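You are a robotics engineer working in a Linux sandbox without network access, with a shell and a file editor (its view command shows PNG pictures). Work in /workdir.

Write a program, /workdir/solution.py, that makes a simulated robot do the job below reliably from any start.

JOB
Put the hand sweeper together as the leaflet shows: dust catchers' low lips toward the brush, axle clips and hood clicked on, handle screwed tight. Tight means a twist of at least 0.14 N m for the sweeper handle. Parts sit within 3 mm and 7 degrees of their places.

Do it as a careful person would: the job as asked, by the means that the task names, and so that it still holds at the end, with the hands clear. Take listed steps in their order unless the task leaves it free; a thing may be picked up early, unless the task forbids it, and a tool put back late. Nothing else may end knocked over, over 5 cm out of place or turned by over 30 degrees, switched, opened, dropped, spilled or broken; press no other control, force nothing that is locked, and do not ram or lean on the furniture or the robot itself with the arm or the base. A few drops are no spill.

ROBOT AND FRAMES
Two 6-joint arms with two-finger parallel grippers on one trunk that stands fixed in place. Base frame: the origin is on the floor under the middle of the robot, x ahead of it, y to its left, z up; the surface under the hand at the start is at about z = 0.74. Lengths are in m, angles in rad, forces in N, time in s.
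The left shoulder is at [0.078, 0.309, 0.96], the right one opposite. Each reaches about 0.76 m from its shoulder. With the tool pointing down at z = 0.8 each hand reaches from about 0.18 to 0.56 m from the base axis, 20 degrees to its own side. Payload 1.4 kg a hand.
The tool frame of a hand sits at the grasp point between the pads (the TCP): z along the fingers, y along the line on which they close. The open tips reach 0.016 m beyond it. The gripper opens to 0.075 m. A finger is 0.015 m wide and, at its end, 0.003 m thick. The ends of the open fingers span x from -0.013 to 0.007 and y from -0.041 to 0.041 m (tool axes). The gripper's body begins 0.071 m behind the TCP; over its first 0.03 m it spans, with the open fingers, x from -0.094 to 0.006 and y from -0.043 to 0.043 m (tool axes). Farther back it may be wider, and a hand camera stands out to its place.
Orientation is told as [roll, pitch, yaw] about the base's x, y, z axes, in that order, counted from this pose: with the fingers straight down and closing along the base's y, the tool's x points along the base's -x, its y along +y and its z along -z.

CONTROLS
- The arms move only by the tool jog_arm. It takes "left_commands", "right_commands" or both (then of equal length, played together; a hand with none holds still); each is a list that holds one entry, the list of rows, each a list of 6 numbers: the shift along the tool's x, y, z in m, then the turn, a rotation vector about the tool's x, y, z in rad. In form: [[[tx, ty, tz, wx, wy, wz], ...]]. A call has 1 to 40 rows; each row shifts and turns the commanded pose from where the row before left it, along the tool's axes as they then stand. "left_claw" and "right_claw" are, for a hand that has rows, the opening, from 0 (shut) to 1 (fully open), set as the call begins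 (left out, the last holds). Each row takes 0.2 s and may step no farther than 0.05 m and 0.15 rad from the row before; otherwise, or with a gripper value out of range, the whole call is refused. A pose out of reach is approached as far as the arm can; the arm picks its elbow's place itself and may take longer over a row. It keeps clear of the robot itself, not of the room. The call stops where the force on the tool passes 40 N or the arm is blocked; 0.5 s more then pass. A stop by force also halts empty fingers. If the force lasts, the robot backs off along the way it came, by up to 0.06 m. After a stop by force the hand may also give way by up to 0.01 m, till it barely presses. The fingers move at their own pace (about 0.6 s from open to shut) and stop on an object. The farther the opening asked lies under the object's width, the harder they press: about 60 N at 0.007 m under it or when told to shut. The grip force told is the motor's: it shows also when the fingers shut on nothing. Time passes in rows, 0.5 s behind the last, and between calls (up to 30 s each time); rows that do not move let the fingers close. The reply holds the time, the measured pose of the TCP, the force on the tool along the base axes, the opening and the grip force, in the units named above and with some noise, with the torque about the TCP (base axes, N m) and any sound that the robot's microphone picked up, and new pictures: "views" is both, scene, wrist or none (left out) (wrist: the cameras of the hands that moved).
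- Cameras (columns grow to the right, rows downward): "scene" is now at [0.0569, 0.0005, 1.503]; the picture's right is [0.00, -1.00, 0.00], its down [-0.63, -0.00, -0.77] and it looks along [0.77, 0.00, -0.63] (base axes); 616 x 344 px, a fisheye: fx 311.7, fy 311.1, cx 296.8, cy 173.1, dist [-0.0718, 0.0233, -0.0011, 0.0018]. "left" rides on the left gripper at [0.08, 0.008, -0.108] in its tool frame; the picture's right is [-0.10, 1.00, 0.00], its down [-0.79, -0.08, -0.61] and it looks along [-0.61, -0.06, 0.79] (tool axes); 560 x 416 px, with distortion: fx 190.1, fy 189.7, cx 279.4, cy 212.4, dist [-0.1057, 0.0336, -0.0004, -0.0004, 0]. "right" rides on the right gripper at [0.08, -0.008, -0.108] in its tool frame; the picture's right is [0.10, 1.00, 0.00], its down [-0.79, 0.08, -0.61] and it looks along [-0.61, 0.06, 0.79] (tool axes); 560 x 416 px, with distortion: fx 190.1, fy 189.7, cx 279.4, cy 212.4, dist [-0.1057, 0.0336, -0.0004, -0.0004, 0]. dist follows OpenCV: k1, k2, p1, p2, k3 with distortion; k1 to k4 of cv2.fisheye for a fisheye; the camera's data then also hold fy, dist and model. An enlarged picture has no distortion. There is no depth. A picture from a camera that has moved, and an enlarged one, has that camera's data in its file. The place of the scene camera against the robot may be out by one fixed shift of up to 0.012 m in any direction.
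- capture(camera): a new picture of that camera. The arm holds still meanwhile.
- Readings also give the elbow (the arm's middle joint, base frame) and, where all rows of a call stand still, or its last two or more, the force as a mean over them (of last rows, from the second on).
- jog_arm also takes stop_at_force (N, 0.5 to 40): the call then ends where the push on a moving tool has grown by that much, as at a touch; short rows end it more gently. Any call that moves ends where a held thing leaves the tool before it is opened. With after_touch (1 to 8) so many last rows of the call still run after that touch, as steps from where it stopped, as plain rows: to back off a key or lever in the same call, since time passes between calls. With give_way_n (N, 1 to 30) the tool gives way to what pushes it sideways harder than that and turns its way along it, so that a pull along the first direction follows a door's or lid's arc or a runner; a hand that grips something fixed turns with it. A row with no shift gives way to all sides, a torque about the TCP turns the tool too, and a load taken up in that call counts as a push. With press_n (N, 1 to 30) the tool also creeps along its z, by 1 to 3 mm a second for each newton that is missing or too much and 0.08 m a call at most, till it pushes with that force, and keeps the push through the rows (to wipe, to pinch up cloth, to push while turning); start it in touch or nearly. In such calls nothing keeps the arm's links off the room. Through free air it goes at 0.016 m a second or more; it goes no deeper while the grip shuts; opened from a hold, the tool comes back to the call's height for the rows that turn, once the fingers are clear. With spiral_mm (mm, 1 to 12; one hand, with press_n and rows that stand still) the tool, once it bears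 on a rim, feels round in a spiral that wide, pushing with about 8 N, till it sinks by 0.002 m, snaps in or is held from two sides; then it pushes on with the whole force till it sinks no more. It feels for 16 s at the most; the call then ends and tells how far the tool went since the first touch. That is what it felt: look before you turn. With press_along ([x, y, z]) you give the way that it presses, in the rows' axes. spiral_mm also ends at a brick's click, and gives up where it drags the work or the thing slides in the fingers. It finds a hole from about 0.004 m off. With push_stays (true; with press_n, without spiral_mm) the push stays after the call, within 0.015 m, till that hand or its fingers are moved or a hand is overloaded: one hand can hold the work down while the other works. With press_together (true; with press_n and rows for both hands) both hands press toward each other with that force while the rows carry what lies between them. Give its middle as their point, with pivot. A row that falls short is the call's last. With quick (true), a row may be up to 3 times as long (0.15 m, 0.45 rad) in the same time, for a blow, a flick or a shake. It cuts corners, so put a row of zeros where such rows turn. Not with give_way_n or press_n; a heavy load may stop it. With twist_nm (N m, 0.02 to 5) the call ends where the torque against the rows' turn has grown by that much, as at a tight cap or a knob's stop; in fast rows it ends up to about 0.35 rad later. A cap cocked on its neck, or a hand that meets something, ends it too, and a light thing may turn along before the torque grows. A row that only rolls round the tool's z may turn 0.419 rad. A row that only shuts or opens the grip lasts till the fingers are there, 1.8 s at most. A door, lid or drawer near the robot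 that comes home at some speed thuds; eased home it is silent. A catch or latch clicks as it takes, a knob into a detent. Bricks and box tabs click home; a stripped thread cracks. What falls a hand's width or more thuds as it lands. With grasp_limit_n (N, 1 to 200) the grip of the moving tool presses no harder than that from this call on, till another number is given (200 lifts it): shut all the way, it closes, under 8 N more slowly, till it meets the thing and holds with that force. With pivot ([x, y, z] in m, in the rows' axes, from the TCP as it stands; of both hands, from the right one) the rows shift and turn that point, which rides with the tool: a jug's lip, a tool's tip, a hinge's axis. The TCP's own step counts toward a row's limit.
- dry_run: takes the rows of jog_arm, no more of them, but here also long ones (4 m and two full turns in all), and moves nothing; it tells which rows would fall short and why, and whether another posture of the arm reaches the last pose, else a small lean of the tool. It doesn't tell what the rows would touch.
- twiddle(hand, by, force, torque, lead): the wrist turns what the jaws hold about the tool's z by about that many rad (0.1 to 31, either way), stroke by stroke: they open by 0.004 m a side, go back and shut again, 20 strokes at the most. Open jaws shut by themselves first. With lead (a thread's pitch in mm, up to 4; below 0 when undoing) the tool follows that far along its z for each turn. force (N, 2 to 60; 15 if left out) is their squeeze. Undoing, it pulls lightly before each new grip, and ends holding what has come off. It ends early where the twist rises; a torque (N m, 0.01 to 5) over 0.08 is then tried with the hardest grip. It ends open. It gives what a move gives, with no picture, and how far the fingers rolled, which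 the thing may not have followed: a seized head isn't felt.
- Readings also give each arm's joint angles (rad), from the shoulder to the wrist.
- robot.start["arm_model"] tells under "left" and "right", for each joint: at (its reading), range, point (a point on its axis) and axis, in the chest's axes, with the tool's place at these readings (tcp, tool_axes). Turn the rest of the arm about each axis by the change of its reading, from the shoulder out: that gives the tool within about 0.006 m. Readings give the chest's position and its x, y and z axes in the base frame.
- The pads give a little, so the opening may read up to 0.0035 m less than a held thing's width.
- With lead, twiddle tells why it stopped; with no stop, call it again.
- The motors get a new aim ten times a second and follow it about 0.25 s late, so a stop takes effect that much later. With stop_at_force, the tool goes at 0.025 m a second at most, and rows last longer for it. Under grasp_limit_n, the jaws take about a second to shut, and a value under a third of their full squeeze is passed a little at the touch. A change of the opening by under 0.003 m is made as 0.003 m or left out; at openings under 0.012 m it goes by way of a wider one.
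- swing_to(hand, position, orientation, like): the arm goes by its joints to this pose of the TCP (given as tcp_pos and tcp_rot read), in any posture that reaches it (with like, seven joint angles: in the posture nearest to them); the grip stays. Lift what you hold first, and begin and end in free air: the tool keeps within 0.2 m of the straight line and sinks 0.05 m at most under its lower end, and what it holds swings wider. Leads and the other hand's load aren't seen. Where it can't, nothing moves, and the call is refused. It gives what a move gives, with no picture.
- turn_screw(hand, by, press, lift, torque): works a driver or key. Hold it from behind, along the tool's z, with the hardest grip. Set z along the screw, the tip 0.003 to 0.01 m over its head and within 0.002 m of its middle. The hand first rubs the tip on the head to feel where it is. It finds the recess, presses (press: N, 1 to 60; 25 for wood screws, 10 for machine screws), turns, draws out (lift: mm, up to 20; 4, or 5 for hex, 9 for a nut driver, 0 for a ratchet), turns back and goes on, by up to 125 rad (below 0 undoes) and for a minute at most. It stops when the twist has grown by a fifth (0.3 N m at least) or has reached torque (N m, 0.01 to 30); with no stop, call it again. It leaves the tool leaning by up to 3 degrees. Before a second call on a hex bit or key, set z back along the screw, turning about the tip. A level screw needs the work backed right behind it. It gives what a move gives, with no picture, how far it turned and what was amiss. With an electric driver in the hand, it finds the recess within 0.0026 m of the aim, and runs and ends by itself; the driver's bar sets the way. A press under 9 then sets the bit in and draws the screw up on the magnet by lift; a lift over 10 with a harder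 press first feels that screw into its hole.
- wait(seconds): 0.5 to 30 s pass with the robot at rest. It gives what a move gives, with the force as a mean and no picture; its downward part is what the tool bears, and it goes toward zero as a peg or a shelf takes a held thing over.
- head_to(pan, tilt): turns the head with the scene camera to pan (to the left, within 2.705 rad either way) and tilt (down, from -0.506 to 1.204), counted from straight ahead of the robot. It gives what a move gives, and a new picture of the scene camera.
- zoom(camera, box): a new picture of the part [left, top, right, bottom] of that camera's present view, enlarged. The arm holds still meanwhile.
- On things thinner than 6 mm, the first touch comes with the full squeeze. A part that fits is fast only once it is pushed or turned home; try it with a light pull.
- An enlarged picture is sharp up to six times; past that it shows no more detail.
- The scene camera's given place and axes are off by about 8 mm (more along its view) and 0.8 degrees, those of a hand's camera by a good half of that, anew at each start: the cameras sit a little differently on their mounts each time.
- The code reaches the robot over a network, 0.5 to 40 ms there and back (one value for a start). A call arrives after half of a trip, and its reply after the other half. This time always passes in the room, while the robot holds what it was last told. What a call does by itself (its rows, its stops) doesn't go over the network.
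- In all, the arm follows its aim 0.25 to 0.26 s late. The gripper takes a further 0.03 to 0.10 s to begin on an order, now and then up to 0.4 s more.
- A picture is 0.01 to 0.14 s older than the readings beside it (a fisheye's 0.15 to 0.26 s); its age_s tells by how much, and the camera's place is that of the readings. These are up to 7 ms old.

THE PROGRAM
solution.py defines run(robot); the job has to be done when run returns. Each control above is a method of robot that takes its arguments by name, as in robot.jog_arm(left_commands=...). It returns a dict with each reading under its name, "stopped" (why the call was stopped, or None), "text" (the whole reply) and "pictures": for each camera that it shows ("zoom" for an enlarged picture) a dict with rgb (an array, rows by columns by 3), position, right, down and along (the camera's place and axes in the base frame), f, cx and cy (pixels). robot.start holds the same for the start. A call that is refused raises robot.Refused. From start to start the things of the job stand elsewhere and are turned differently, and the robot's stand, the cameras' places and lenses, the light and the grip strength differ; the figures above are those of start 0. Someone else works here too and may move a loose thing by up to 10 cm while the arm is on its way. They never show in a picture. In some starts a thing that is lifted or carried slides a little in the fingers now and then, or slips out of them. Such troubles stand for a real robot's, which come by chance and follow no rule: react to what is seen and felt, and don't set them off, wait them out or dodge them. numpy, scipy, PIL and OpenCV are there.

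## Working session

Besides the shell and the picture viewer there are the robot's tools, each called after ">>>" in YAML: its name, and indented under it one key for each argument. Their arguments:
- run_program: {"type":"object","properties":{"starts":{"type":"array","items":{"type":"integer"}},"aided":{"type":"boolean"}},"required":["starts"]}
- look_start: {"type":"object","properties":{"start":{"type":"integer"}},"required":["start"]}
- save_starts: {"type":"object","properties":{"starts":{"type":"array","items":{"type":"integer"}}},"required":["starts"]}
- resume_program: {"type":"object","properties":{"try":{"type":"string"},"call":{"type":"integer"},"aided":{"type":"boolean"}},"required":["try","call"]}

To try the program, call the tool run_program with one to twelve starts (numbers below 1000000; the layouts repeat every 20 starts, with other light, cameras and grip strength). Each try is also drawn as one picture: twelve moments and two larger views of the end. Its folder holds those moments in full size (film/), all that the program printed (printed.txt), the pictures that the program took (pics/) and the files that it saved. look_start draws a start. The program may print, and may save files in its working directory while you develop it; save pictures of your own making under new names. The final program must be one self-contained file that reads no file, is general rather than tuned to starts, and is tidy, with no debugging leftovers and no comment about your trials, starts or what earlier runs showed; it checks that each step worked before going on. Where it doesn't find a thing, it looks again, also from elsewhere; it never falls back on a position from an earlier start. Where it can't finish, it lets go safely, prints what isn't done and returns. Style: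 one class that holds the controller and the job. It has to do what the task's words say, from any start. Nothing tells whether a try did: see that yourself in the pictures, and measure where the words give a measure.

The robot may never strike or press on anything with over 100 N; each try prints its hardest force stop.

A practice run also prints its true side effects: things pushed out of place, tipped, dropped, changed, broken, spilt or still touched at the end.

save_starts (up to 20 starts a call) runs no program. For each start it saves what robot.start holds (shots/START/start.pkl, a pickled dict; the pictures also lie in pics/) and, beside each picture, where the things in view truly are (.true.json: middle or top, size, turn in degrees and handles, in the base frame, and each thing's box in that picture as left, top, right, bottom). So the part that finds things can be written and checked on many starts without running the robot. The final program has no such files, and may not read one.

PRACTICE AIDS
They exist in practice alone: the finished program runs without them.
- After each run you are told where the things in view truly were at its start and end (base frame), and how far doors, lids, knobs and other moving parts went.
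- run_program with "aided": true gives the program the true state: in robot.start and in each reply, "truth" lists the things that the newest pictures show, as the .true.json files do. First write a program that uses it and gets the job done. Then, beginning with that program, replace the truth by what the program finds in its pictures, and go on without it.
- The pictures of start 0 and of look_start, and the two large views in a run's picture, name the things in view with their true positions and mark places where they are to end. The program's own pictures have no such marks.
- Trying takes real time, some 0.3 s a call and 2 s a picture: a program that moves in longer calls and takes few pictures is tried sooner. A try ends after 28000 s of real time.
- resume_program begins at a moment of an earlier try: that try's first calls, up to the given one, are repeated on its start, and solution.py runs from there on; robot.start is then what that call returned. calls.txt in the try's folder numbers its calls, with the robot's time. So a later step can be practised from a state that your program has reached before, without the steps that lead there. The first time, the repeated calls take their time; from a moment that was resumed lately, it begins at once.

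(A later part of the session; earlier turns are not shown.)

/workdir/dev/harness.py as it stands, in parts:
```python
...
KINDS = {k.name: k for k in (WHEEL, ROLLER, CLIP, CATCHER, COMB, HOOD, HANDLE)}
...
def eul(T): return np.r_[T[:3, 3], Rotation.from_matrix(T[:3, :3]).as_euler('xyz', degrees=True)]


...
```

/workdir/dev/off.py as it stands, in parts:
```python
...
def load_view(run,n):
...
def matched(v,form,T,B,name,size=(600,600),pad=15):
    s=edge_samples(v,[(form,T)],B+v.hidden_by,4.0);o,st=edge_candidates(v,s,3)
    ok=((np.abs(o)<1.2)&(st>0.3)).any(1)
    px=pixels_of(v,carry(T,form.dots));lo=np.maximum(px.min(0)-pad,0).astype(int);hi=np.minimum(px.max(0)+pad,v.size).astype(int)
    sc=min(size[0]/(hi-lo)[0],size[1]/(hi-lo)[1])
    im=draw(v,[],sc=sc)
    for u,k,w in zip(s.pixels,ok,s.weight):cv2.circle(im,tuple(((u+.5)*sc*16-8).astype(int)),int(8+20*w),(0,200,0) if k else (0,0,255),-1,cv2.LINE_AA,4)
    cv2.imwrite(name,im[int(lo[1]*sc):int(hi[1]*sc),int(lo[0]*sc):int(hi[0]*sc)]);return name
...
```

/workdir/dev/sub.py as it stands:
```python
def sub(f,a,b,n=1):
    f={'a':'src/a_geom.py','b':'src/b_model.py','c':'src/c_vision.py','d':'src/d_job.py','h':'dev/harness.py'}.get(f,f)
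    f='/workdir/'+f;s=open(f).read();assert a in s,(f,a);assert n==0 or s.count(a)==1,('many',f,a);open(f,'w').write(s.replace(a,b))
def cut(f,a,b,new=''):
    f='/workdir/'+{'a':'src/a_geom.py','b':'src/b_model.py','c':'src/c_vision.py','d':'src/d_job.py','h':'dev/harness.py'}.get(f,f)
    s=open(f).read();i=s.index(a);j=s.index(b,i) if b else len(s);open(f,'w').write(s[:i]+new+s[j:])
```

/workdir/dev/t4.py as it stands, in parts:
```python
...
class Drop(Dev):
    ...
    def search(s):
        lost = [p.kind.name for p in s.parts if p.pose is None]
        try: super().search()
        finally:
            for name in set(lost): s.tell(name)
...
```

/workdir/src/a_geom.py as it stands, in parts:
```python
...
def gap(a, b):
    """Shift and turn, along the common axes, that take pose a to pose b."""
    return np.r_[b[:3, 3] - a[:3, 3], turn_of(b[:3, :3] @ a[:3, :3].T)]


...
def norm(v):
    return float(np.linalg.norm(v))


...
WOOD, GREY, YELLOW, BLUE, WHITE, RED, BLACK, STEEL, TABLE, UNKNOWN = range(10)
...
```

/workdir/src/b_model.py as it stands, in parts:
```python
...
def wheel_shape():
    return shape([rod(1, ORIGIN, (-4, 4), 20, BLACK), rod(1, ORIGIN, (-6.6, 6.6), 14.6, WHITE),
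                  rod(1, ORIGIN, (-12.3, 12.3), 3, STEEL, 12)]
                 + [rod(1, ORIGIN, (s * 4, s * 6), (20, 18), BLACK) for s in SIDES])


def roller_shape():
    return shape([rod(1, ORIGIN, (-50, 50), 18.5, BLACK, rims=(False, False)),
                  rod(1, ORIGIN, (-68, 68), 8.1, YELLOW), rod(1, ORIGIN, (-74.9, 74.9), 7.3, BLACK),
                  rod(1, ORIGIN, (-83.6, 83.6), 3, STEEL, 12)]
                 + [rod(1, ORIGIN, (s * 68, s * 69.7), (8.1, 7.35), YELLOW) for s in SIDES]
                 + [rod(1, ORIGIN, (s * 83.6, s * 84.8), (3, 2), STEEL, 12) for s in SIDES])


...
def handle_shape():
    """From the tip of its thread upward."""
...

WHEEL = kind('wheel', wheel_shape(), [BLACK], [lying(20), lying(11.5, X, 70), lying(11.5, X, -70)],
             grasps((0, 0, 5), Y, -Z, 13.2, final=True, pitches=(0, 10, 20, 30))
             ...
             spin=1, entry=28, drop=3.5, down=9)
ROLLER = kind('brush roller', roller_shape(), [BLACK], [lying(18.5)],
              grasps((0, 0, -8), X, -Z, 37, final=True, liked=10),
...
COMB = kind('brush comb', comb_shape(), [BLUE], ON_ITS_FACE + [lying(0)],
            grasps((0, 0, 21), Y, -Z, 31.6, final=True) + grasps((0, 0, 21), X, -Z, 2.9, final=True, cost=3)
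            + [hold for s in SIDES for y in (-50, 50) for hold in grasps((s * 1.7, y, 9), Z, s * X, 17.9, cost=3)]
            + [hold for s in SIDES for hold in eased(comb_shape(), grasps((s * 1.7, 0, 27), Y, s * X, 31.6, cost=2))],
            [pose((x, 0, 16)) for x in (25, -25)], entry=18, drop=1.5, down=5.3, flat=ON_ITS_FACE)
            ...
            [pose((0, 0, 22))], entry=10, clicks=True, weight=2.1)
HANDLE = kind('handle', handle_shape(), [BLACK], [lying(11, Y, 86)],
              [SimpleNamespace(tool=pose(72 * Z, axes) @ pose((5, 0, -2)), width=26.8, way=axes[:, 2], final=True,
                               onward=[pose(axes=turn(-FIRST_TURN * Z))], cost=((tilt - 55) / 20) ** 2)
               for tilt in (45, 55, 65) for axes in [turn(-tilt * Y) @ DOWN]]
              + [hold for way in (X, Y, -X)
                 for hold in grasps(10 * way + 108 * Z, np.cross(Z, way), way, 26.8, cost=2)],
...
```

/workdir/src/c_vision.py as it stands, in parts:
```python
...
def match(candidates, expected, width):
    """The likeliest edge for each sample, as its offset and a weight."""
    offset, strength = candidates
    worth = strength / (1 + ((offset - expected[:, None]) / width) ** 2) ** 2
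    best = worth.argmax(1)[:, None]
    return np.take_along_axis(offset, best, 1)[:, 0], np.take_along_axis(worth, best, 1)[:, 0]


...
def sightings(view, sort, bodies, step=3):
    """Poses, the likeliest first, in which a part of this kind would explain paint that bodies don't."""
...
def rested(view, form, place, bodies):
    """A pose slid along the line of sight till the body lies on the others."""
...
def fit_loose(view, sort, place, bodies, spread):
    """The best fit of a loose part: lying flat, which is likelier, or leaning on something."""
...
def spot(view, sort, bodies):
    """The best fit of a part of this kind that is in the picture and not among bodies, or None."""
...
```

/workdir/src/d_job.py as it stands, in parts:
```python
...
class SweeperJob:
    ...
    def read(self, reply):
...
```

View /tmp/m.jpg

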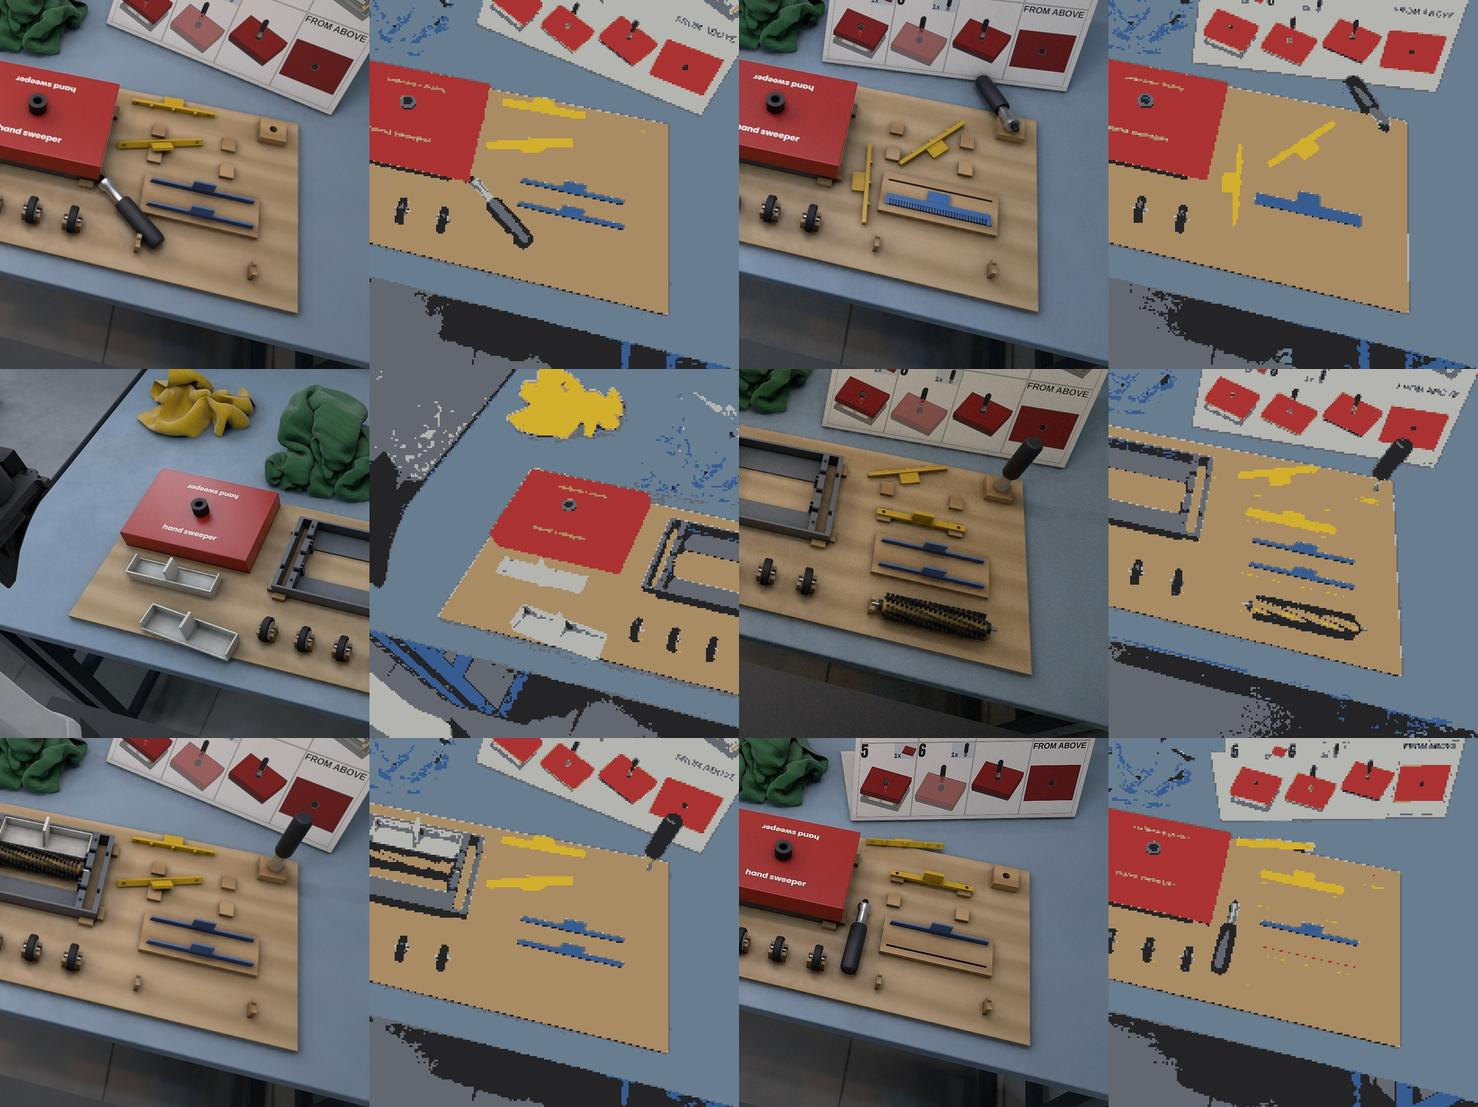

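```bash
cd /workdir; python3 - <<'E'
exec(open('/workdir/dev/sub.py').read())
sub('b',"wheel_shape(), [BLACK]","wheel_shape(), [BLACK, GREY]")
sub('b',"roller_shape(), [BLACK]","roller_shape(), [BLACK, GREY]")
sub('b',"handle_shape(), [BLACK]","handle_shape(), [BLACK, GREY, WHITE]")
E
cat > dev/lost.py <<'E'
# spot each dropped part in the first head views after its drop
exec(open('/workdir/dev/off.py').read())
import re
want=sys.argv[1].split(',');batch=sys.argv[2] if len(sys.argv)>2 else '049';ims=[]
for run in sorted(glob.glob(f'runs/{batch}_start*')):
    done=set()
    for l in open(run+'/log.txt'):
        m=re.match(r"#(\d+) t\d+ spotted \[\('([a-z ]+)'",l)
        if m and int(m[1])>12 and m[2].split()[-1] in want and m[2] not in done:
            done.add(m[2]);n=int(m[1]);sort=KINDS[m[2]];best=None;t=time.time()
            for k in (n-1,n):
                v=load_view(run[5:],k)
                B=v.bodies
                if 'None' not in l:
                    P=[T for kk,T in v.parts if kk==m[2] and T is not None];e=np.array(eval(re.search(r'array\((\[.*?\])\)',l)[1]))
                    B=[b for b in B if not(b[0] is sort.form and norm(b[1][:3,3]-e[:3])<.1)]
                f=spot(v,sort,B)
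                if f and(not best or f.worth>best[0].worth):best=f,v,B
            print(run[-2:],m[2],n,best and (round(best[0].share,2),best[0].count,eul(best[0].pose).round()),round(time.time()-t),flush=True)
            if best:ims.append(matched(best[1],sort.form,best[0].pose,best[2],f'/tmp/l{len(ims):02d}.jpg',(240,240),30))
open('/tmp/l.txt','w').write(' '.join(ims))
E
python3 dev/lost.py wheel,handle,roller,comb
```

```text
80 wheel 29 (np.float64(0.57), 23, array([-115.,   90.,   18.,   -0.,   -0.,   17.])) 6
80 brush roller 96 (np.float64(0.79), 99, array([-119., -266.,   19.,    0.,   -0.,    0.])) 12
80 brush comb 205 None 3
80 handle 380 (np.float64(0.95), 40, array([ -43., -146.,    1.,    0.,    2.,    0.])) 31
82 wheel 29 (np.float64(0.95), 22, array([-110.,   91.,   20.,   -0.,    0.,    0.])) 11
82 brush roller 70 (np.float64(0.83), 95, array([-117., -265.,   18.,   -0.,    0.,  179.])) 12
82 brush comb 202 (np.float64(0.98), 86, array([ -51., -266.,   -0.,   -0.,    0.,  178.])) 7
82 handle 343 (np.float64(0.73), 80, array([-72.,  19.,  11.,   0.,  86.,  88.])) 16
83 wheel 28 (np.float64(0.44), 24, array([-110.,   90.,   20.,   -0.,    0.,   16.])) 4
83 brush roller 99 None 2
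83 brush comb 220 None 2
85 wheel 28 (np.float64(0.92), 29, array([-110.,   91.,   20.,   -0.,    0.,   -0.])) 9
85 brush roller 90 (np.float64(0.8), 97, array([-119., -265.,   19.,    0.,   -0., -180.])) 11
85 brush comb 191 (np.float64(0.62), 114, array([ -46., -262.,    3.,   -1.,    2.,   -0.])) 8
85 handle 305 (np.float64(0.36), 88, array([-176.,  -42.,    2.,   -0.,   86.,   90.])) 15
87 wheel 32 (np.float64(0.96), 24, array([-110.,   90.,   20.,    0.,   -0.,  180.])) 11
87 brush roller 114 (np.float64(0.81), 91, array([-120., -265.,   18.,    0.,   -0.,  180.])) 10
87 brush comb 218 (np.float64(1.0), 83, array([ -45., -268.,    0.,   -0.,    0.,    0.])) 8
90 wheel 30 (np.float64(0.98), 26, array([-110.,   90.,   20.,    0.,    0.,  179.])) 12
90 brush roller 105 (np.float64(0.86), 92, array([-118., -264.,   18.,   -0.,   -0.,  179.])) 8
90 brush comb 225 (np.float64(0.61), 94, array([ -44., -263.,    2.,    2.,   -2.,  179.])) 9
91 wheel 30 (np.float64(0.98), 24, array([-110.,   91.,   20.,   -0.,   -0.,    0.])) 8
91 brush roller 98 (np.float64(0.78), 92, array([-119., -265.,   19.,    0.,    0.,  180.])) 11
91 brush comb 208 None 1
91 handle 356 (np.float64(0.78), 83, array([-79.,  -2.,  11.,  -0.,  86., -89.])) 15
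93 wheel 32 (np.float64(0.93), 29, array([-110.,   91.,   20.,    0.,   -0.,   -0.])) 9
93 brush roller 110 None 2
93 brush comb 258 (np.float64(0.62), 109, array([ -44., -260.,    3.,   -1.,    2.,   -1.])) 8
94 wheel 29 (np.float64(0.47), 38, array([-182.,  136.,   11.,    0.,    0.,  128.])) 16
94 brush roller 88 (np.float64(0.71), 99, array([-119., -267.,   19.,    0.,    0.,  180.])) 11
94 brush comb 191 None 2
94 handle 351 (np.float64(0.8), 76, array([ -30., -113.,   18.,   -1.,   89., -133.])) 25
96 wheel 28 (np.float64(0.11), 46, array([165., 245.,   9., -70.,   0.,  96.])) 12
96 brush roller 100 (np.float64(0.8), 91, array([-120., -264.,   19.,    0.,    0., -180.])) 11
96 brush comb 236 None 2
96 handle 398 (np.float64(0.36), 91, array([-176.,   52.,    2.,    0.,   86.,  -91.])) 13
98 wheel 29 (np.float64(0.97), 22, array([-110.,   90.,   20.,   -0.,    0.,    0.])) 10
98 brush roller 91 (np.float64(0.82), 96, array([-120., -264.,   19.,   -0.,    0., -180.])) 11
98 brush comb 367 None 2
98 handle 473 (np.float64(0.7), 29, array([-110., -142.,   -1.,    2.,    0.,  168.])) 17
99 wheel 28 (np.float64(0.94), 27, array([-110.,   91.,   20.,    0.,   -0.,    3.])) 15
99 brush roller 90 (np.float64(0.78), 90, array([-119., -265.,   19.,   -0.,    0.,   -0.])) 6
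99 brush comb 210 (np.float64(0.98), 84, array([ -52., -265.,    0.,   -0.,   -0.,   -1.])) 8
99 handle 324 (np.float64(0.84), 78, array([ -16., -150.,   23.,    6.,   86., -102.])) 27
```

```bash
cd /workdir; cat > /tmp/p.py <<'E'
exec(open('/workdir/dev/off.py').read())
for run,n,sort,at in (('049_start93',258,COMB,(-44.77,-259.93)),('049_start98',473,HANDLE,None),('049_start80',380,HANDLE,'last')):
    v=load_view(run,n);B=v.bodies
    if at=='last':B=[b for b in B if b[0] is not sort.form]
    elif at:B=[b for b in B if not(b[0] is sort.form and norm(b[1][:2,3]-at)<.1)]
    tried=[];print(run)
    for place in sightings(v,sort,B)[:60]:
        if len(tried)<7 and all(norm(gap(place,b)[:3])>12 or norm(gap(place,b)[3:])>14 for b in tried):
            tried.append(place);r=rested(v,sort.form,place,B);f=fit_loose(v,sort,r,B,3.5)
            print('  ',eul(place).round(),'rested',r[:3,3].round(),'->',round(f.share,2),f.count,round(f.worth,2),eul(f.pose).round())
E
python3 /tmp/p.py; grep -h TRUTH runs/049_start80/log.txt | tail -1 | cut -c1-100
```

```text
049_start93
   [ -52. -259.   10.    0.    0.    0.] rested [ -48. -262.    1.] -> 0.62 109 1.58 [ -44. -260.    3.   -1.    2.   -1.]
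   [ -57. -266.   11.   -0.   90.    0.] rested [ -51. -269.    0.] -> 0.0 0 0.0 [ -51. -269.    0.   -0.   90.    0.]
   [ -56. -266.   11.  174.  -90.    0.] rested [ -51. -269.    0.] -> 0.0 0 0.0 [ -51. -269.    0.  174.  -90.    0.]
   [ -54. -262.   10.    0.    0.  174.] rested [ -50. -264.    1.] -> 0.54 84 1.49 [ -42. -264.    0.    0.   -0.  179.]
   [ -38. -267.   11.    0.  -90.    0.] rested [ -32. -270.    0.] -> 0.78 9 1.05 [ -32. -270.    2.   -8.  -90.    8.]
   [ -37. -263.   11. -174.   90.    0.] rested [ -32. -266.    0.] -> 0.0 0 0.0 [ -32. -266.    0. -174.   90.    0.]
   [ -24. -264.   11.   18.  -90.    0.] rested [ -18. -267.    0.] -> 0.0 0 0.0 [ -18. -267.    0.   18.  -90.    0.]
049_start98
   [-110. -143.    0.    0.    0.   18.] rested [-110. -143.   -1.] -> 0.61 33 1.22 [-110. -141.   -1.   -2.    1.   18.]
   [-110. -143.    0.    0.    0.   48.] rested [-110. -143.   -1.] -> 0.58 35 1.19 [-110. -142.   -1.   -2.    2.   48.]
   [-110. -143.    0.    0.    0.   78.] rested [-110. -143.   -1.] -> 0.63 32 1.26 [-110. -141.   -1.   -0.    2.   78.]
   [-110. -143.    0.    0.    0.  108.] rested [-110. -143.   -1.] -> 0.62 31 1.24 [-110. -141.   -1.    1.    2.  108.]
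   [-110. -143.    0.    0.    0.  138.] rested [-110. -143.   -1.] -> 0.63 32 1.26 [-110. -141.   -1.    2.    1.  138.]
   [-110. -143.    0.    0.    0.  168.] rested [-110. -143.   -1.] -> 0.7 29 1.36 [-110. -142.   -1.    2.    0.  168.]
   [-110. -143.    0.    0.    0. -162.] rested [-110. -143.   -1.] -> 0.64 30 1.26 [-110. -141.   -1.    2.   -1. -162.]
049_start80
   [ -46. -147.    0.    0.    0.    0.] rested [ -45. -147.   -1.] -> 0.95 40 1.98 [ -43. -146.    1.    0.    2.    0.]
   [ -46. -147.    0.    0.    0.   30.] rested [ -45. -147.   -1.] -> 0.8 38 1.65 [ -42. -146.    1.    1.    2.   30.]
   [ -46. -147.    0.    0.    0.   60.] rested [ -45. -147.   -1.] -> 0.82 33 1.66 [ -42. -146.    1.    2.    1.   60.]
   [ -46. -147.    0.    0.    0.   90.] rested [ -45. -147.   -1.] -> 0.86 35 1.76 [ -43. -146.    1.    2.   -0.   90.]
   [ -46. -147.    0.    0.    0.  120.] rested [ -45. -147.   -1.] -> 0.93 38 1.92 [ -43. -146.    1.    2.   -1.  120.]
   [ -46. -147.    0.    0.    0.  150.] rested [ -45. -147.   -1.] -> 0.82 37 1.68 [ -43. -146.    1.    1.   -2.  150.]
   [ -46. -147.    0.    0.    0.  180.] rested [ -45. -147.   -1.] -> 0.82 35 1.66 [ -44. -146.    0.    0.   -3.  180.]
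#380 t773 TRUTH [([-25.0, -151.0, 67.0], 25.0, 0)]<sys>:0: UserWarning: Gimbal lock detected. Setting third angle to zero since it is not possible to uniquely determine all angles.
```

```bash
cd /workdir; ls; wc -l src/*.py; cat mk.sh; cat src/d_job.py | sed -n 1,420p
```

```text
dev
mk.sh
pics
runs
shots
solution.py
src
start0
   185 src/a_geom.py
   334 src/b_model.py
   353 src/c_vision.py
   979 src/d_job.py
  1851 total
#!/bin/sh
cd /workdir; cat src/*.py dev/harness.py dev/$1.py > solution.py; python3 -c "import ast;ast.parse(open('solution.py').read())"; python3 -m pyflakes solution.py 2>/dev/null | grep -i undefined
# ---------------------------------------------------------------- the job

ROW_GRAIN = np.repeat([0.1, 0.01], 3)  # The robot takes rows in whole steps of so many mm and degrees.
WRIST_BOX = (160, 80, 400, 260)  # What lies round the fingertips in a hand camera's picture.
FINGER_BOX = (160, 150, 400, 328)
HEAD_TURNS = ((0.25, 1.0), (0.0, 0.9), (0.5, 0.9), (-0.25, 1.0))
SCOUTING = ((60, 270), (-60, 270), (-20, 60))
ENOUGH_EDGES = 70
REST = {'left': (230, 480, 990), 'right': (260, -345, 985)}  # In the base frame, as is the meeting point.
MEETING = (410, 0, 865)
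SURROUNDINGS = shape([box((205, 400), (-900, 900), (-40, 400), UNKNOWN),
                      box((-400, 400), (-900, -560), (-40, 900), UNKNOWN)])
HOVER = 24
FAR_PICK = 493  # A part that the arm has to stretch farther for is better dragged nearer first.
HANDY = -50  # The x on the board that the hands reach best.
HOOK_TILTS = (-10, 5, 20, 32, 42, 50, 58)
DRAGGING_COST = 30
SEATING_PUSH = 3.5  # N
SLOT_PUSH = 8  # N
FLEX = 0.38  # mm per N that the hand bends unknown to the motors.
CLIP_TOP = 33.8
ASIDES = np.array([0 * X, 0 * X, X, -X, Y, -Y, 1.8 * X, -1.8 * X])  # Where to aim anew with a part that catches.
THREAD_PITCH = 2.5
THREAD_PUSH = 2.5  # N
THREAD_SQUEEZE = 22  # N
FREE_TWIST = 0.07  # N m that the wrist's friction adds to its reading.
TIGHT = 0.14  # N m
MOST_SETBACKS = 8


class Setback(Exception):
    """A step didn't come out as it should."""


def holds(arm, hold):
    """Whether the fingers are as far apart as on a part in this hold."""
    return max(hold.width - 4.5, 0.3 * hold.width) < arm.opening < hold.width + 1.5


def sits(sort, place, seat):
    """Whether a part in this pose lies in a seat, any way round that looks the same."""
    misses = (gap(seat, upright(sort, place @ twin, seat[:3, 2])) for twin in sort.twins)
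    return any(norm(miss[:3]) < 3.5 and norm(miss[3:]) < 6 for miss in misses)


class SweeperJob:
    """Puts the sweeper together, steering each hand by what its own camera sees."""

    def __init__(self, robot):
        self.robot, self.heard = robot, ''
        self.board = pose((470, 120, 749))
        self.doubt = np.diag(np.r_[10, 10, 4, 0.3, 0.3, 1, np.tile(np.radians([0.8, 1, 1.5, 2, 2, 2]), 2)] ** 2)
        self.left, self.right = self.arms = [
            SimpleNamespace(side=side, slots=slice(first, first + 6), offsets=np.zeros(6), lead=np.zeros(6),
                            lags=np.array([-FRICTION, FRICTION]), joints=np.zeros(6), load=None, push=0,
                            parked=False, astray=False, unsure=False, unseen=0)
            for side, first in (('left', 6), ('right', 12))]
        self.read(robot.start)
        for arm in self.arms:
            arm.aim, arm.goal, arm.seen_at = arm.told, arm.joints, arm.joints
            arm.lens = view_of(robot.start['pictures'][arm.side])
            arm.mount = arm.told_mount = inverse(arm.told) @ arm.lens.told
        self.ground = SimpleNamespace(form=board_shape(), pose=pose())
        self.frame = SimpleNamespace(form=frame_shape(), pose=pose(NEST))
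        stands = ([(WHEEL, stand) for stand in WHEEL_STANDS] + [(COMB, stand) for stand in COMB_STANDS]
                  + [(ROLLER, ROLLER_STAND), (HANDLE, HANDLE_STAND)])
        self.parts = [SimpleNamespace(kind=sort, form=sort.form, pose=stand and pose(stand), goal=None,
                                      stands=bool(stand), awkward=False, drags=0, failed=collections.Counter())
                      for sort, stand in stands + [(sort, None) for sort in (HOOD, CATCHER, CATCHER, CLIP, CLIP)]]

    # ------------------------------------------------------------ moving

    def read(self, reply):
        self.heard += reply.get('heard') or ''
        for arm in self.arms:
            axes = Rotation.from_euler('xyz', reply[arm.side + '_tcp_rot']).as_matrix() @ DOWN
            arm.opening = reply[arm.side + '_gripper_width'] * 1000
            arm.angles = reply[arm.side + '_joint angles']
            arm.twist = reply[arm.side + '_wrist_torque'][2]
            arm.force = np.array(reply.get(arm.side + '_mean force', reply[arm.side + '_ft_force']))
            self.note_pose(arm, pose(np.array(reply[arm.side + '_tcp_pos']) * 1000, axes))

    def note_pose(self, arm, told):
        swing, arm.told, arm.joints = arm.joints[0], told, joints_of(arm.side, told)[0]
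        arm.play = np.clip(arm.joints[0] - swing, -BACKLASH, BACKLASH)
        arm.joints[0] -= arm.play
        if arm.load:
            arm.load.pose = self.where(arm) @ arm.grip

    def where(self, arm, joints=None):
        """The tool's true pose over the board, for joint angles as the motors tell them."""
        return inverse(self.board) @ tool_of(arm.side, (arm.joints if joints is None else joints) + arm.offsets)

    def joints_for(self, arm, tool):
        return joints_of(arm.side, self.board @ tool)[0] - arm.offsets

    def send(self, arm, aims, opening=None, **options):
        """Lead the commanded pose through the joint angles in aims."""
        rows = []
        for joints in aims:
            end = tool_of(arm.side, np.clip(joints, JOINT_LOW, JOINT_HIGH))
            whole = gap(arm.aim, end)
            for count in range(int(max(norm(whole[:3]) / 48, norm(whole[3:]) / 8.3)) + 1, 0, -1):
                step = np.round(screw_of(inverse(arm.aim) @ end) / count / ROW_GRAIN) * ROW_GRAIN
                arm.aim = arm.aim @ screw(step)
                rows.append([*step[:3] / 1000, *np.radians(step[3:])])
        if opening is not None:
            options[arm.side + '_claw'] = float(np.clip(opening / 75, 0, 1))
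        for first in range(0, len(rows), 40):
            reply = self.robot.jog_arm(**{arm.side + '_commands': [rows[first:first + 40]]}, **options)
            self.read(reply)
            trouble = reply['stopped'] or next((reply[key] for key in reply
                                                if 'out of reach' in key and not arm.astray), None)
            if trouble:
                for each in self.arms:
                    each.aim, each.goal, each.lead, each.astray = each.told, each.joints, np.zeros(6), True
                raise Setback(f'the {arm.side} arm stopped: {trouble}')

    def bearing(self, arm):
        """What the aim needs on top to bear the load's weight and to push down as wanted."""
        point, weight = (arm.grip[:3, 3], arm.load.kind.weight) if arm.load else (PAD, 0)
        return give(arm.side, arm.goal, point, weight - arm.push) if weight or arm.push else 0

    def drive(self, arm, path, pace=1.0, free=True, **options):
        """Ease along a path of joint angles, leading each joint by its friction, which free moves tell."""
        path, arm.parked = np.array([arm.goal] + list(path)), False
        tools = [tool_of(arm.side, joints) for joints in path]
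        steps = np.array([gap(a, b) for a, b in zip(tools, tools[1:])])
        lengths = np.maximum(np.linalg.norm(steps[:, :3], axis=1) / 42, np.linalg.norm(steps[:, 3:], axis=1) / 7.5)
        marks = np.r_[0, np.cumsum(lengths + 1e-6)]
        count = int(marks[-1] * 1.57 / pace) + 1
        aims = []
        for mark in marks[-1] * (1 - np.cos(np.pi * np.arange(1, count + 1) / count)) / 2:
            joints = np.array([np.interp(mark, marks, column) for column in path.T])
            arm.lead = np.clip(arm.lead + 4 * (joints - arm.goal), *arm.lags)
            arm.goal = joints
            aims.append(joints + arm.lead + self.bearing(arm))
        self.send(arm, aims, **options)
        if free:
            steady = (arm.lags == arm.lead) & ((path[-1] - path[max(len(path) - 3, 0)]) * [[-1], [1]] > 0.015)
            arm.lags = arm.lags + 0.25 * steady * np.clip(arm.goal - arm.joints, -0.008, 0.008)

    def line(self, arm, start, end):
        """Joint angles along the straight way between two tool poses."""
        first, last = self.joints_for(arm, start), self.joints_for(arm, end)
        count = int(max(norm(end[:3, 3] - start[:3, 3]) / 15, np.abs(last - first).max() / 0.1)) + 1
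        path = []
        for share in np.arange(1, count + 1) / count:
            axes = self.where(arm, first + share * (last - first))[:3, :3]
            path.append(self.joints_for(arm, pose(start[:3, 3] + share * (end[:3, 3] - start[:3, 3]), axes)))
        return path

    def move(self, arm, tool, pace=0.2, **options):
        self.drive(arm, self.line(arm, self.where(arm, arm.goal), tool), pace, **options)

    def shift(self, arm, way, pace=0.2):
        self.move(arm, shifted(self.where(arm, arm.goal), way), pace, free=False)

    def settle(self, arm):
        """Lead the joints that friction keeps a little off their goals somewhat harder."""
        for _ in range(2):
            if 1.5 < norm(gap(self.where(arm), self.where(arm, arm.goal))[:3]) < 8:
                miss = arm.goal - arm.joints
                lead = np.where(miss * arm.lead > 0, arm.lead + miss, np.where(miss > 0, arm.lags[1], arm.lags[0]))
                arm.lead = np.where(np.abs(miss) > 0.002, lead, arm.lead)
                self.send(arm, [arm.goal + arm.lead + self.bearing(arm)])

    def rates(self, arm):
        """How the load's pose changes with each joint."""
        return np.transpose([gap(arm.load.pose, self.where(arm, arm.joints + nudge) @ arm.grip)
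                             for nudge in np.eye(6) * 1e-5]) * 1e5

    def rest_joints(self, arm):
        """Aim each joint at where it stands, in the middle of its friction."""
        arm.goal, arm.lead = arm.joints, np.r_[arm.play, arm.lags.mean(0)[1:]]

    def square_up(self, arm, place):
        """Coax the wrist through its friction till the load is neither aside of a place nor turned from it.

        The shoulder's swing stays as it is: it has play, which only a picture tells.
        """
        rates = self.rates(arm)
        measure = np.array([np.r_[unit(rates[:3, 0]), 0, 0, 0], np.r_[0, 0, 0, 1.3 * Z]])
        lead, start = np.zeros(6), arm.joints
        for _ in range(6):
            self.rest_joints(arm)
            arm.goal = np.r_[arm.joints[0], start[1:4], arm.joints[4:]]
            miss = measure @ gap(arm.load.pose, place)
            if np.abs(miss).max() < 0.25:
                break
            step = np.r_[0, 0, 0, 0, np.linalg.solve(measure @ rates[:, 4:], miss)]
            way, lag = np.sign(step), np.where(step > 0, arm.lags[1], arm.lags[0])
            lead = np.where(np.abs(step) > 0.001, way * np.maximum(way * lead + 0.0015, way * lag - 0.001), arm.lead)
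            self.send(arm, [arm.goal + step + lead + self.bearing(arm)])
        self.rest_joints(arm)

    def glide(self, arm, place):
        """A step of the load down to a place, by two joints that never turn back, so their friction stays the same."""
        rates, way = self.rates(arm)[:3], gap(arm.load.pose, place)[:3]
        if way[2] < 0:
            pitch = min(np.linalg.lstsq(rates[:, [1, 3]], way, rcond=None)[0][1], 0)
            step = np.array([0, (way[2] - rates[2, 3] * pitch) / rates[2, 1], 0, pitch, 0, 0])
            arm.lead[[1, 3]] = arm.lags[1, 1], arm.lags[0, 3]
            self.send(arm, [arm.goal + share * step + arm.lead + self.bearing(arm) for share in (0.5, 0.9, 1)])
            arm.goal = arm.goal + step

    def set_jaws(self, arm, opening, rows=3, **options):
        self.send(arm, [joints_of(arm.side, arm.aim)[0]] * rows, opening, **options)

    def travel(self, arm, tool, **options):
        """Up, across just above whatever is in the way, and down to a tool pose."""
        start = self.where(arm, arm.goal)
        opening = max(arm.opening, options.get('opening', 0))
        wanted = min(22, self.room(arm, start, opening, 25) + 25) if norm(gap(start, tool)[:3]) < 30 else 22
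        for height in np.arange(min(start[2, 3], tool[2, 3]), 260, 15):
            a, b = (shifted(end, Z * max(height - end[2, 3], 0)) for end in (start, tool))
            across = self.line(arm, a, b)
            if all(self.room(arm, self.where(arm, joints), opening, 25) > wanted
                   for joints in [self.joints_for(arm, a)] + across):
                break
        self.drive(arm, self.line(arm, start, a) + across + self.line(arm, b, tool), **options)

    def park(self, arm):
        """Take a hand out of the way. After a stop, this also makes its commanded pose known again."""
        if not arm.parked:
            self.travel(arm, inverse(self.board) @ pose(REST[arm.side], DOWN))
        if arm.astray:
            self.read(self.robot.swing_to(hand=arm.side, position=[value / 1000 for value in REST[arm.side]],
                                          orientation=[0, 0, 0], like=list(arm.angles)))
            arm.aim, arm.goal, arm.lead = pose(REST[arm.side], DOWN), arm.joints, np.zeros(6)
        arm.parked, arm.astray = True, False

    def room(self, arm, tool, opening, far=8, alone=False):
        """How near the hand, with its load, would come to the things on the board."""
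        centres, radii = hand_balls(round(opening))
        if arm.load:
            centres = np.r_[centres, carry(arm.grip, arm.load.form.dots)]
            radii = np.r_[radii, np.zeros(len(arm.load.form.dots))]
        other = self.other(arm)
        bodies = self.bodies(arm.load, other.load) if alone else self.bodies(arm.load) + [self.hand(other)]
        return clearance(bodies, carry(tool, centres), radii, far)

    def other(self, arm):
        return self.right if arm is self.left else self.left

    # ------------------------------------------------------------ seeing

    def bodies(self, *without):
        return [(thing.form, thing.pose) for thing in [self.ground, self.frame] + self.parts
                if thing.pose is not None and all(thing is not other for other in without)]

    def hand(self, arm):
        return hand_shape(round(arm.opening, 1)), self.where(arm)

    def hands(self):
        return [self.hand(arm) for arm in self.arms]

    def picture(self, camera, frame=None):
        if frame is None:
            return view_of(self.robot.capture(camera=camera)['pictures'][camera])
        return view_of(self.robot.zoom(camera=camera, box=[float(edge) for edge in frame])['pictures']['zoom'])

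    def find_mount(self, arm):
        """Where the hand's camera really sits, from the look of the fingers."""
        self.set_jaws(arm, 70)
        view = self.picture(arm.side, FINGER_BOX)
        view.pose = arm.mount
        fit = wide_fit(view, [(hand_shape(round(arm.opening, 1)), pose())], [], arm.mount, [4, 4, 8, .3, .3, .3])
        if fit.share < 0.5:
            raise Setback(f'the {arm.side} camera does not see its fingers')
        arm.mount = inverse(fit.motion) @ arm.mount

    def survey(self, first=False):
        """Enlarged views of both halves of the board from the head, with the hands out of the way."""
        for arm in self.arms:
            self.park(arm)
        spread = [45, 45, 5, .7, .7, 3] if first else [12, 12, 12, .7, .7, 1]
        for pan, tilt in HEAD_TURNS:
            whole = view_of(self.robot.head_to(pan=pan, tilt=tilt)['pictures']['scene'])
            whole.pose, whole.hidden_by = inverse(self.board) @ whole.told, self.hands()
            fit = wide_fit(whole, self.bodies(), [], pose(), spread)
            if fit.share > 0.5:
                break
        else:
            raise Setback('the work board is not in sight')
        whole.pose = inverse(fit.motion) @ whole.pose
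        if first:
            seen, eye = whole.told @ inverse(whole.pose), whole.told[:3, 3]
            place = eye + (seen[:3, 3] - eye) * (self.board[2, 3] - eye[2]) / (seen[2, 3] - eye[2])
            self.board = pose((place + seen[:3, 3]) / 2 * [1, 1, 0] + self.board[2, 3] * Z, turn(turn_of(seen) * Z))
        views = []
        for middle in pixels_of(whole, [(0, 230, 0), (0, -210, 0)]):
            view = self.picture('scene', np.clip([middle - 92, middle + 92], 0, whole.size).ravel())
            axes = whole.pose[:3, :3] @ whole.told[:3, :3].T @ view.told[:3, :3]
            view.pose, view.hidden_by = pose(whole.pose[:3, 3], axes), self.hands()
            fit = wide_fit(view, self.bodies(), [], pose(), [5, 5, 8, .7, .7, .7])
            view.pose = inverse(fit.motion) @ view.pose
            views.append(view)
        return views

    def scout(self, arm, far, aside):
        """A view from a hand's camera, held high over its own side of the board."""
        self.park(self.other(arm))
        self.travel(arm, pose((far, aside if arm is self.left else -aside, 170), turn(-30 * Y) @ DOWN))
        return self.look(arm)

    def spot_missing(self, views):
        for part in self.parts:
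            if part.pose is None:
                fits = [fit for view in views for fit in [spot(view, part.kind, self.bodies())] if fit]
                fit = max(fits, key=lambda fit: fit.worth, default=None)
                if fit and fit.share > 0.5 and fit.count > 25:
                    part.pose = fit.pose

    def search(self):
        """Look for the missing parts from the head, and then from closer by."""
        self.spot_missing(self.survey())
        for arm, (far, aside) in itertools.product(self.arms, SCOUTING):
            if any(part.pose is None for part in self.parts):
                self.spot_missing([self.scout(arm, far, aside)])

    def sensitivity(self, arm):
        """How the tool's true pose changes with the board's pose and the joints' offsets."""
        tool, table = self.where(arm), np.zeros((6, 18))
        table[:, :6] = np.transpose([gap(tool, screw(nudge) @ tool) for nudge in np.eye(6) * 1e-3]) * 1e3
        table[:, arm.slots] = np.transpose([gap(tool, self.where(arm, arm.joints + nudge))
                                            for nudge in np.eye(6) * 1e-5]) * 1e5
        return table

    def framing(self, arm, part):
        """The part of a hand camera's picture that holds the fingertips, their surroundings and a part."""
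        local = carry(inverse(self.where(arm) @ arm.mount) @ part.pose, part.form.dots)
        pixels = to_pixels(arm.lens, local[local[:, 2] > 0.4 * np.linalg.norm(local, axis=1)])
        pixels = np.r_[pixels - 25, pixels + 25, np.reshape(WRIST_BOX, (2, 2))].clip(0, arm.lens.size)
        return np.r_[pixels.min(0), pixels.max(0)]

    def look(self, arm, part=None):
        """A picture from a hand's camera, enlarged round a part if one is given, that tells where the hand is."""
        view = self.picture(arm.side, part and self.framing(arm, part))
        self.note_pose(arm, view.told @ inverse(arm.told_mount))
        drift = np.zeros(18)
        drift[:3] = 0.4
        drift[arm.slots] = np.minimum(0.002 + 0.01 * np.abs(arm.joints - arm.seen_at).max(), 0.007)
        self.doubt, arm.seen_at = self.doubt + np.diag(drift ** 2), arm.joints
        view.sure = self.take_bearings(arm, view)
        if part and not view.sure:
            whole = self.look(arm)
            if norm(gap(view.told, whole.told)) > 0.7:  # The arm was still swaying.
                view = self.picture(arm.side, self.framing(arm, part))
            view.sure = whole.sure
        view.pose, view.hidden_by = self.where(arm) @ arm.mount, self.hands()
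        return view

    def take_bearings(self, arm, view):
        """Correct the board's pose and the joints' offsets by the fixed things in a view (a Kalman step)."""
        table, tool = self.sensitivity(arm), self.where(arm)
        view.pose, view.hidden_by = tool @ arm.mount, self.hands()
        marks = [self.ground, self.frame] + [part for part in self.parts
                                             if part.goal is not None and part.kind.spin is None]
        fit = None
        for more in (0, 1, 3):
            doubt = self.doubt + np.diag(np.r_[np.full(3, 3.0), 0, 0, 0.3, np.full(12, 0.005)] * more) ** 2
            trial = wide_fit(view, [(mark.form, mark.pose) for mark in marks], self.bodies(*marks), pose(tool[:3, 3]),
                             1.2 * np.sqrt(np.diag(table @ doubt @ table.T)))
            if not fit or trial.share > fit.share + 0.06:
                fit, before = trial, doubt
            if fit.share > 0.66 or fit.count < ENOUGH_EDGES / 2:
                break
        if fit.share < 0.55 or fit.count < (ENOUGH_EDGES if fit.share < 0.85 else ENOUGH_EDGES / 2):
            return False
        noise = fit.doubt + np.diag([0.1, 0.1, 0.1, 0.05, 0.05, 0.05]) ** 2
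        gain, so_far = before @ table.T @ np.linalg.inv(table @ before @ table.T + noise), np.zeros(18)
        for _ in range(3):
            step = gain @ (gap(self.where(arm), inverse(fit.motion) @ tool) + table @ so_far) - so_far
            self.board, so_far = self.board @ inverse(screw(step[:6])), so_far + step
            for each in self.arms:
                each.offsets = each.offsets + step[each.slots]
        self.doubt = before - gain @ table @ before
        for each in self.arms:
            self.note_pose(each, each.told)
        return True

    def refit(self, view, part, shift, tilt):
        """Measure a part's pose anew. Tells whether it was seen."""
        shift, tilt = ((1.2, 1, 0.2), 0.2) if part.stands else (shift, tilt)
        fit = fit_part(view, part.kind, part.pose, self.bodies(part), shift, tilt)
        seen = fit.share > 0.52 and fit.count > 20
        if seen:
            part.pose = fit.pose
        return seen

    def find_again(self, view, part):
        """Measure a loose part whose pose is only roughly known, or find where it has gone to."""
        if part.stands and self.refit(view, part, 0, 0):
            return
        sort, bodies, part.stands = part.kind, self.bodies(part), False
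        fits = [fit_loose(view, sort, part.pose, bodies, 4)]
        if fits[0].share < 0.75 or fits[0].count < 30:
            fits += filter(None, [spot(view, sort, bodies)])
        best = max(fits, key=lambda fit: fit.worth)
        twins = sorted([best.pose, best.pose @ HALF_TURN], key=lambda twin: norm(gap(part.pose, twin)[3:]))
        twins = twins if sort is CATCHER else twins[:1]
        best = max((fit_loose(view, sort, twin, bodies, 2) for twin in twins), key=lambda fit: fit.worth)
        if best.share < 0.55 or best.count < 25:
            part.pose = None
            raise Setback(f'the {sort.name} is not where it was')
        part.pose = best.pose

    def refit_frame(self, view):
        """The frame has a little play in its nest, and takes the fitted parts along."""
        fitted = [part for part in self.parts if part.goal is not None]
        rigid = [self.frame] + [part for part in fitted if part.kind.clicks]
        fit = fine_fit([view], [(thing.form, thing.pose) for thing in rigid], self.bodies(*rigid), self.frame.pose,
                       [0.7, 0.7, 0.4, 0.05, 0.05, 0.25], reaches=(4, 2))
        if fit.share > 0.5:
            for thing in [self.frame] + fitted:
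                thing.pose = fit.motion @ thing.pose

    def refit_load(self, view, arm, slack=1.0):
        """Measure how the hand holds its load, which may have slid or swung between the pads."""
```

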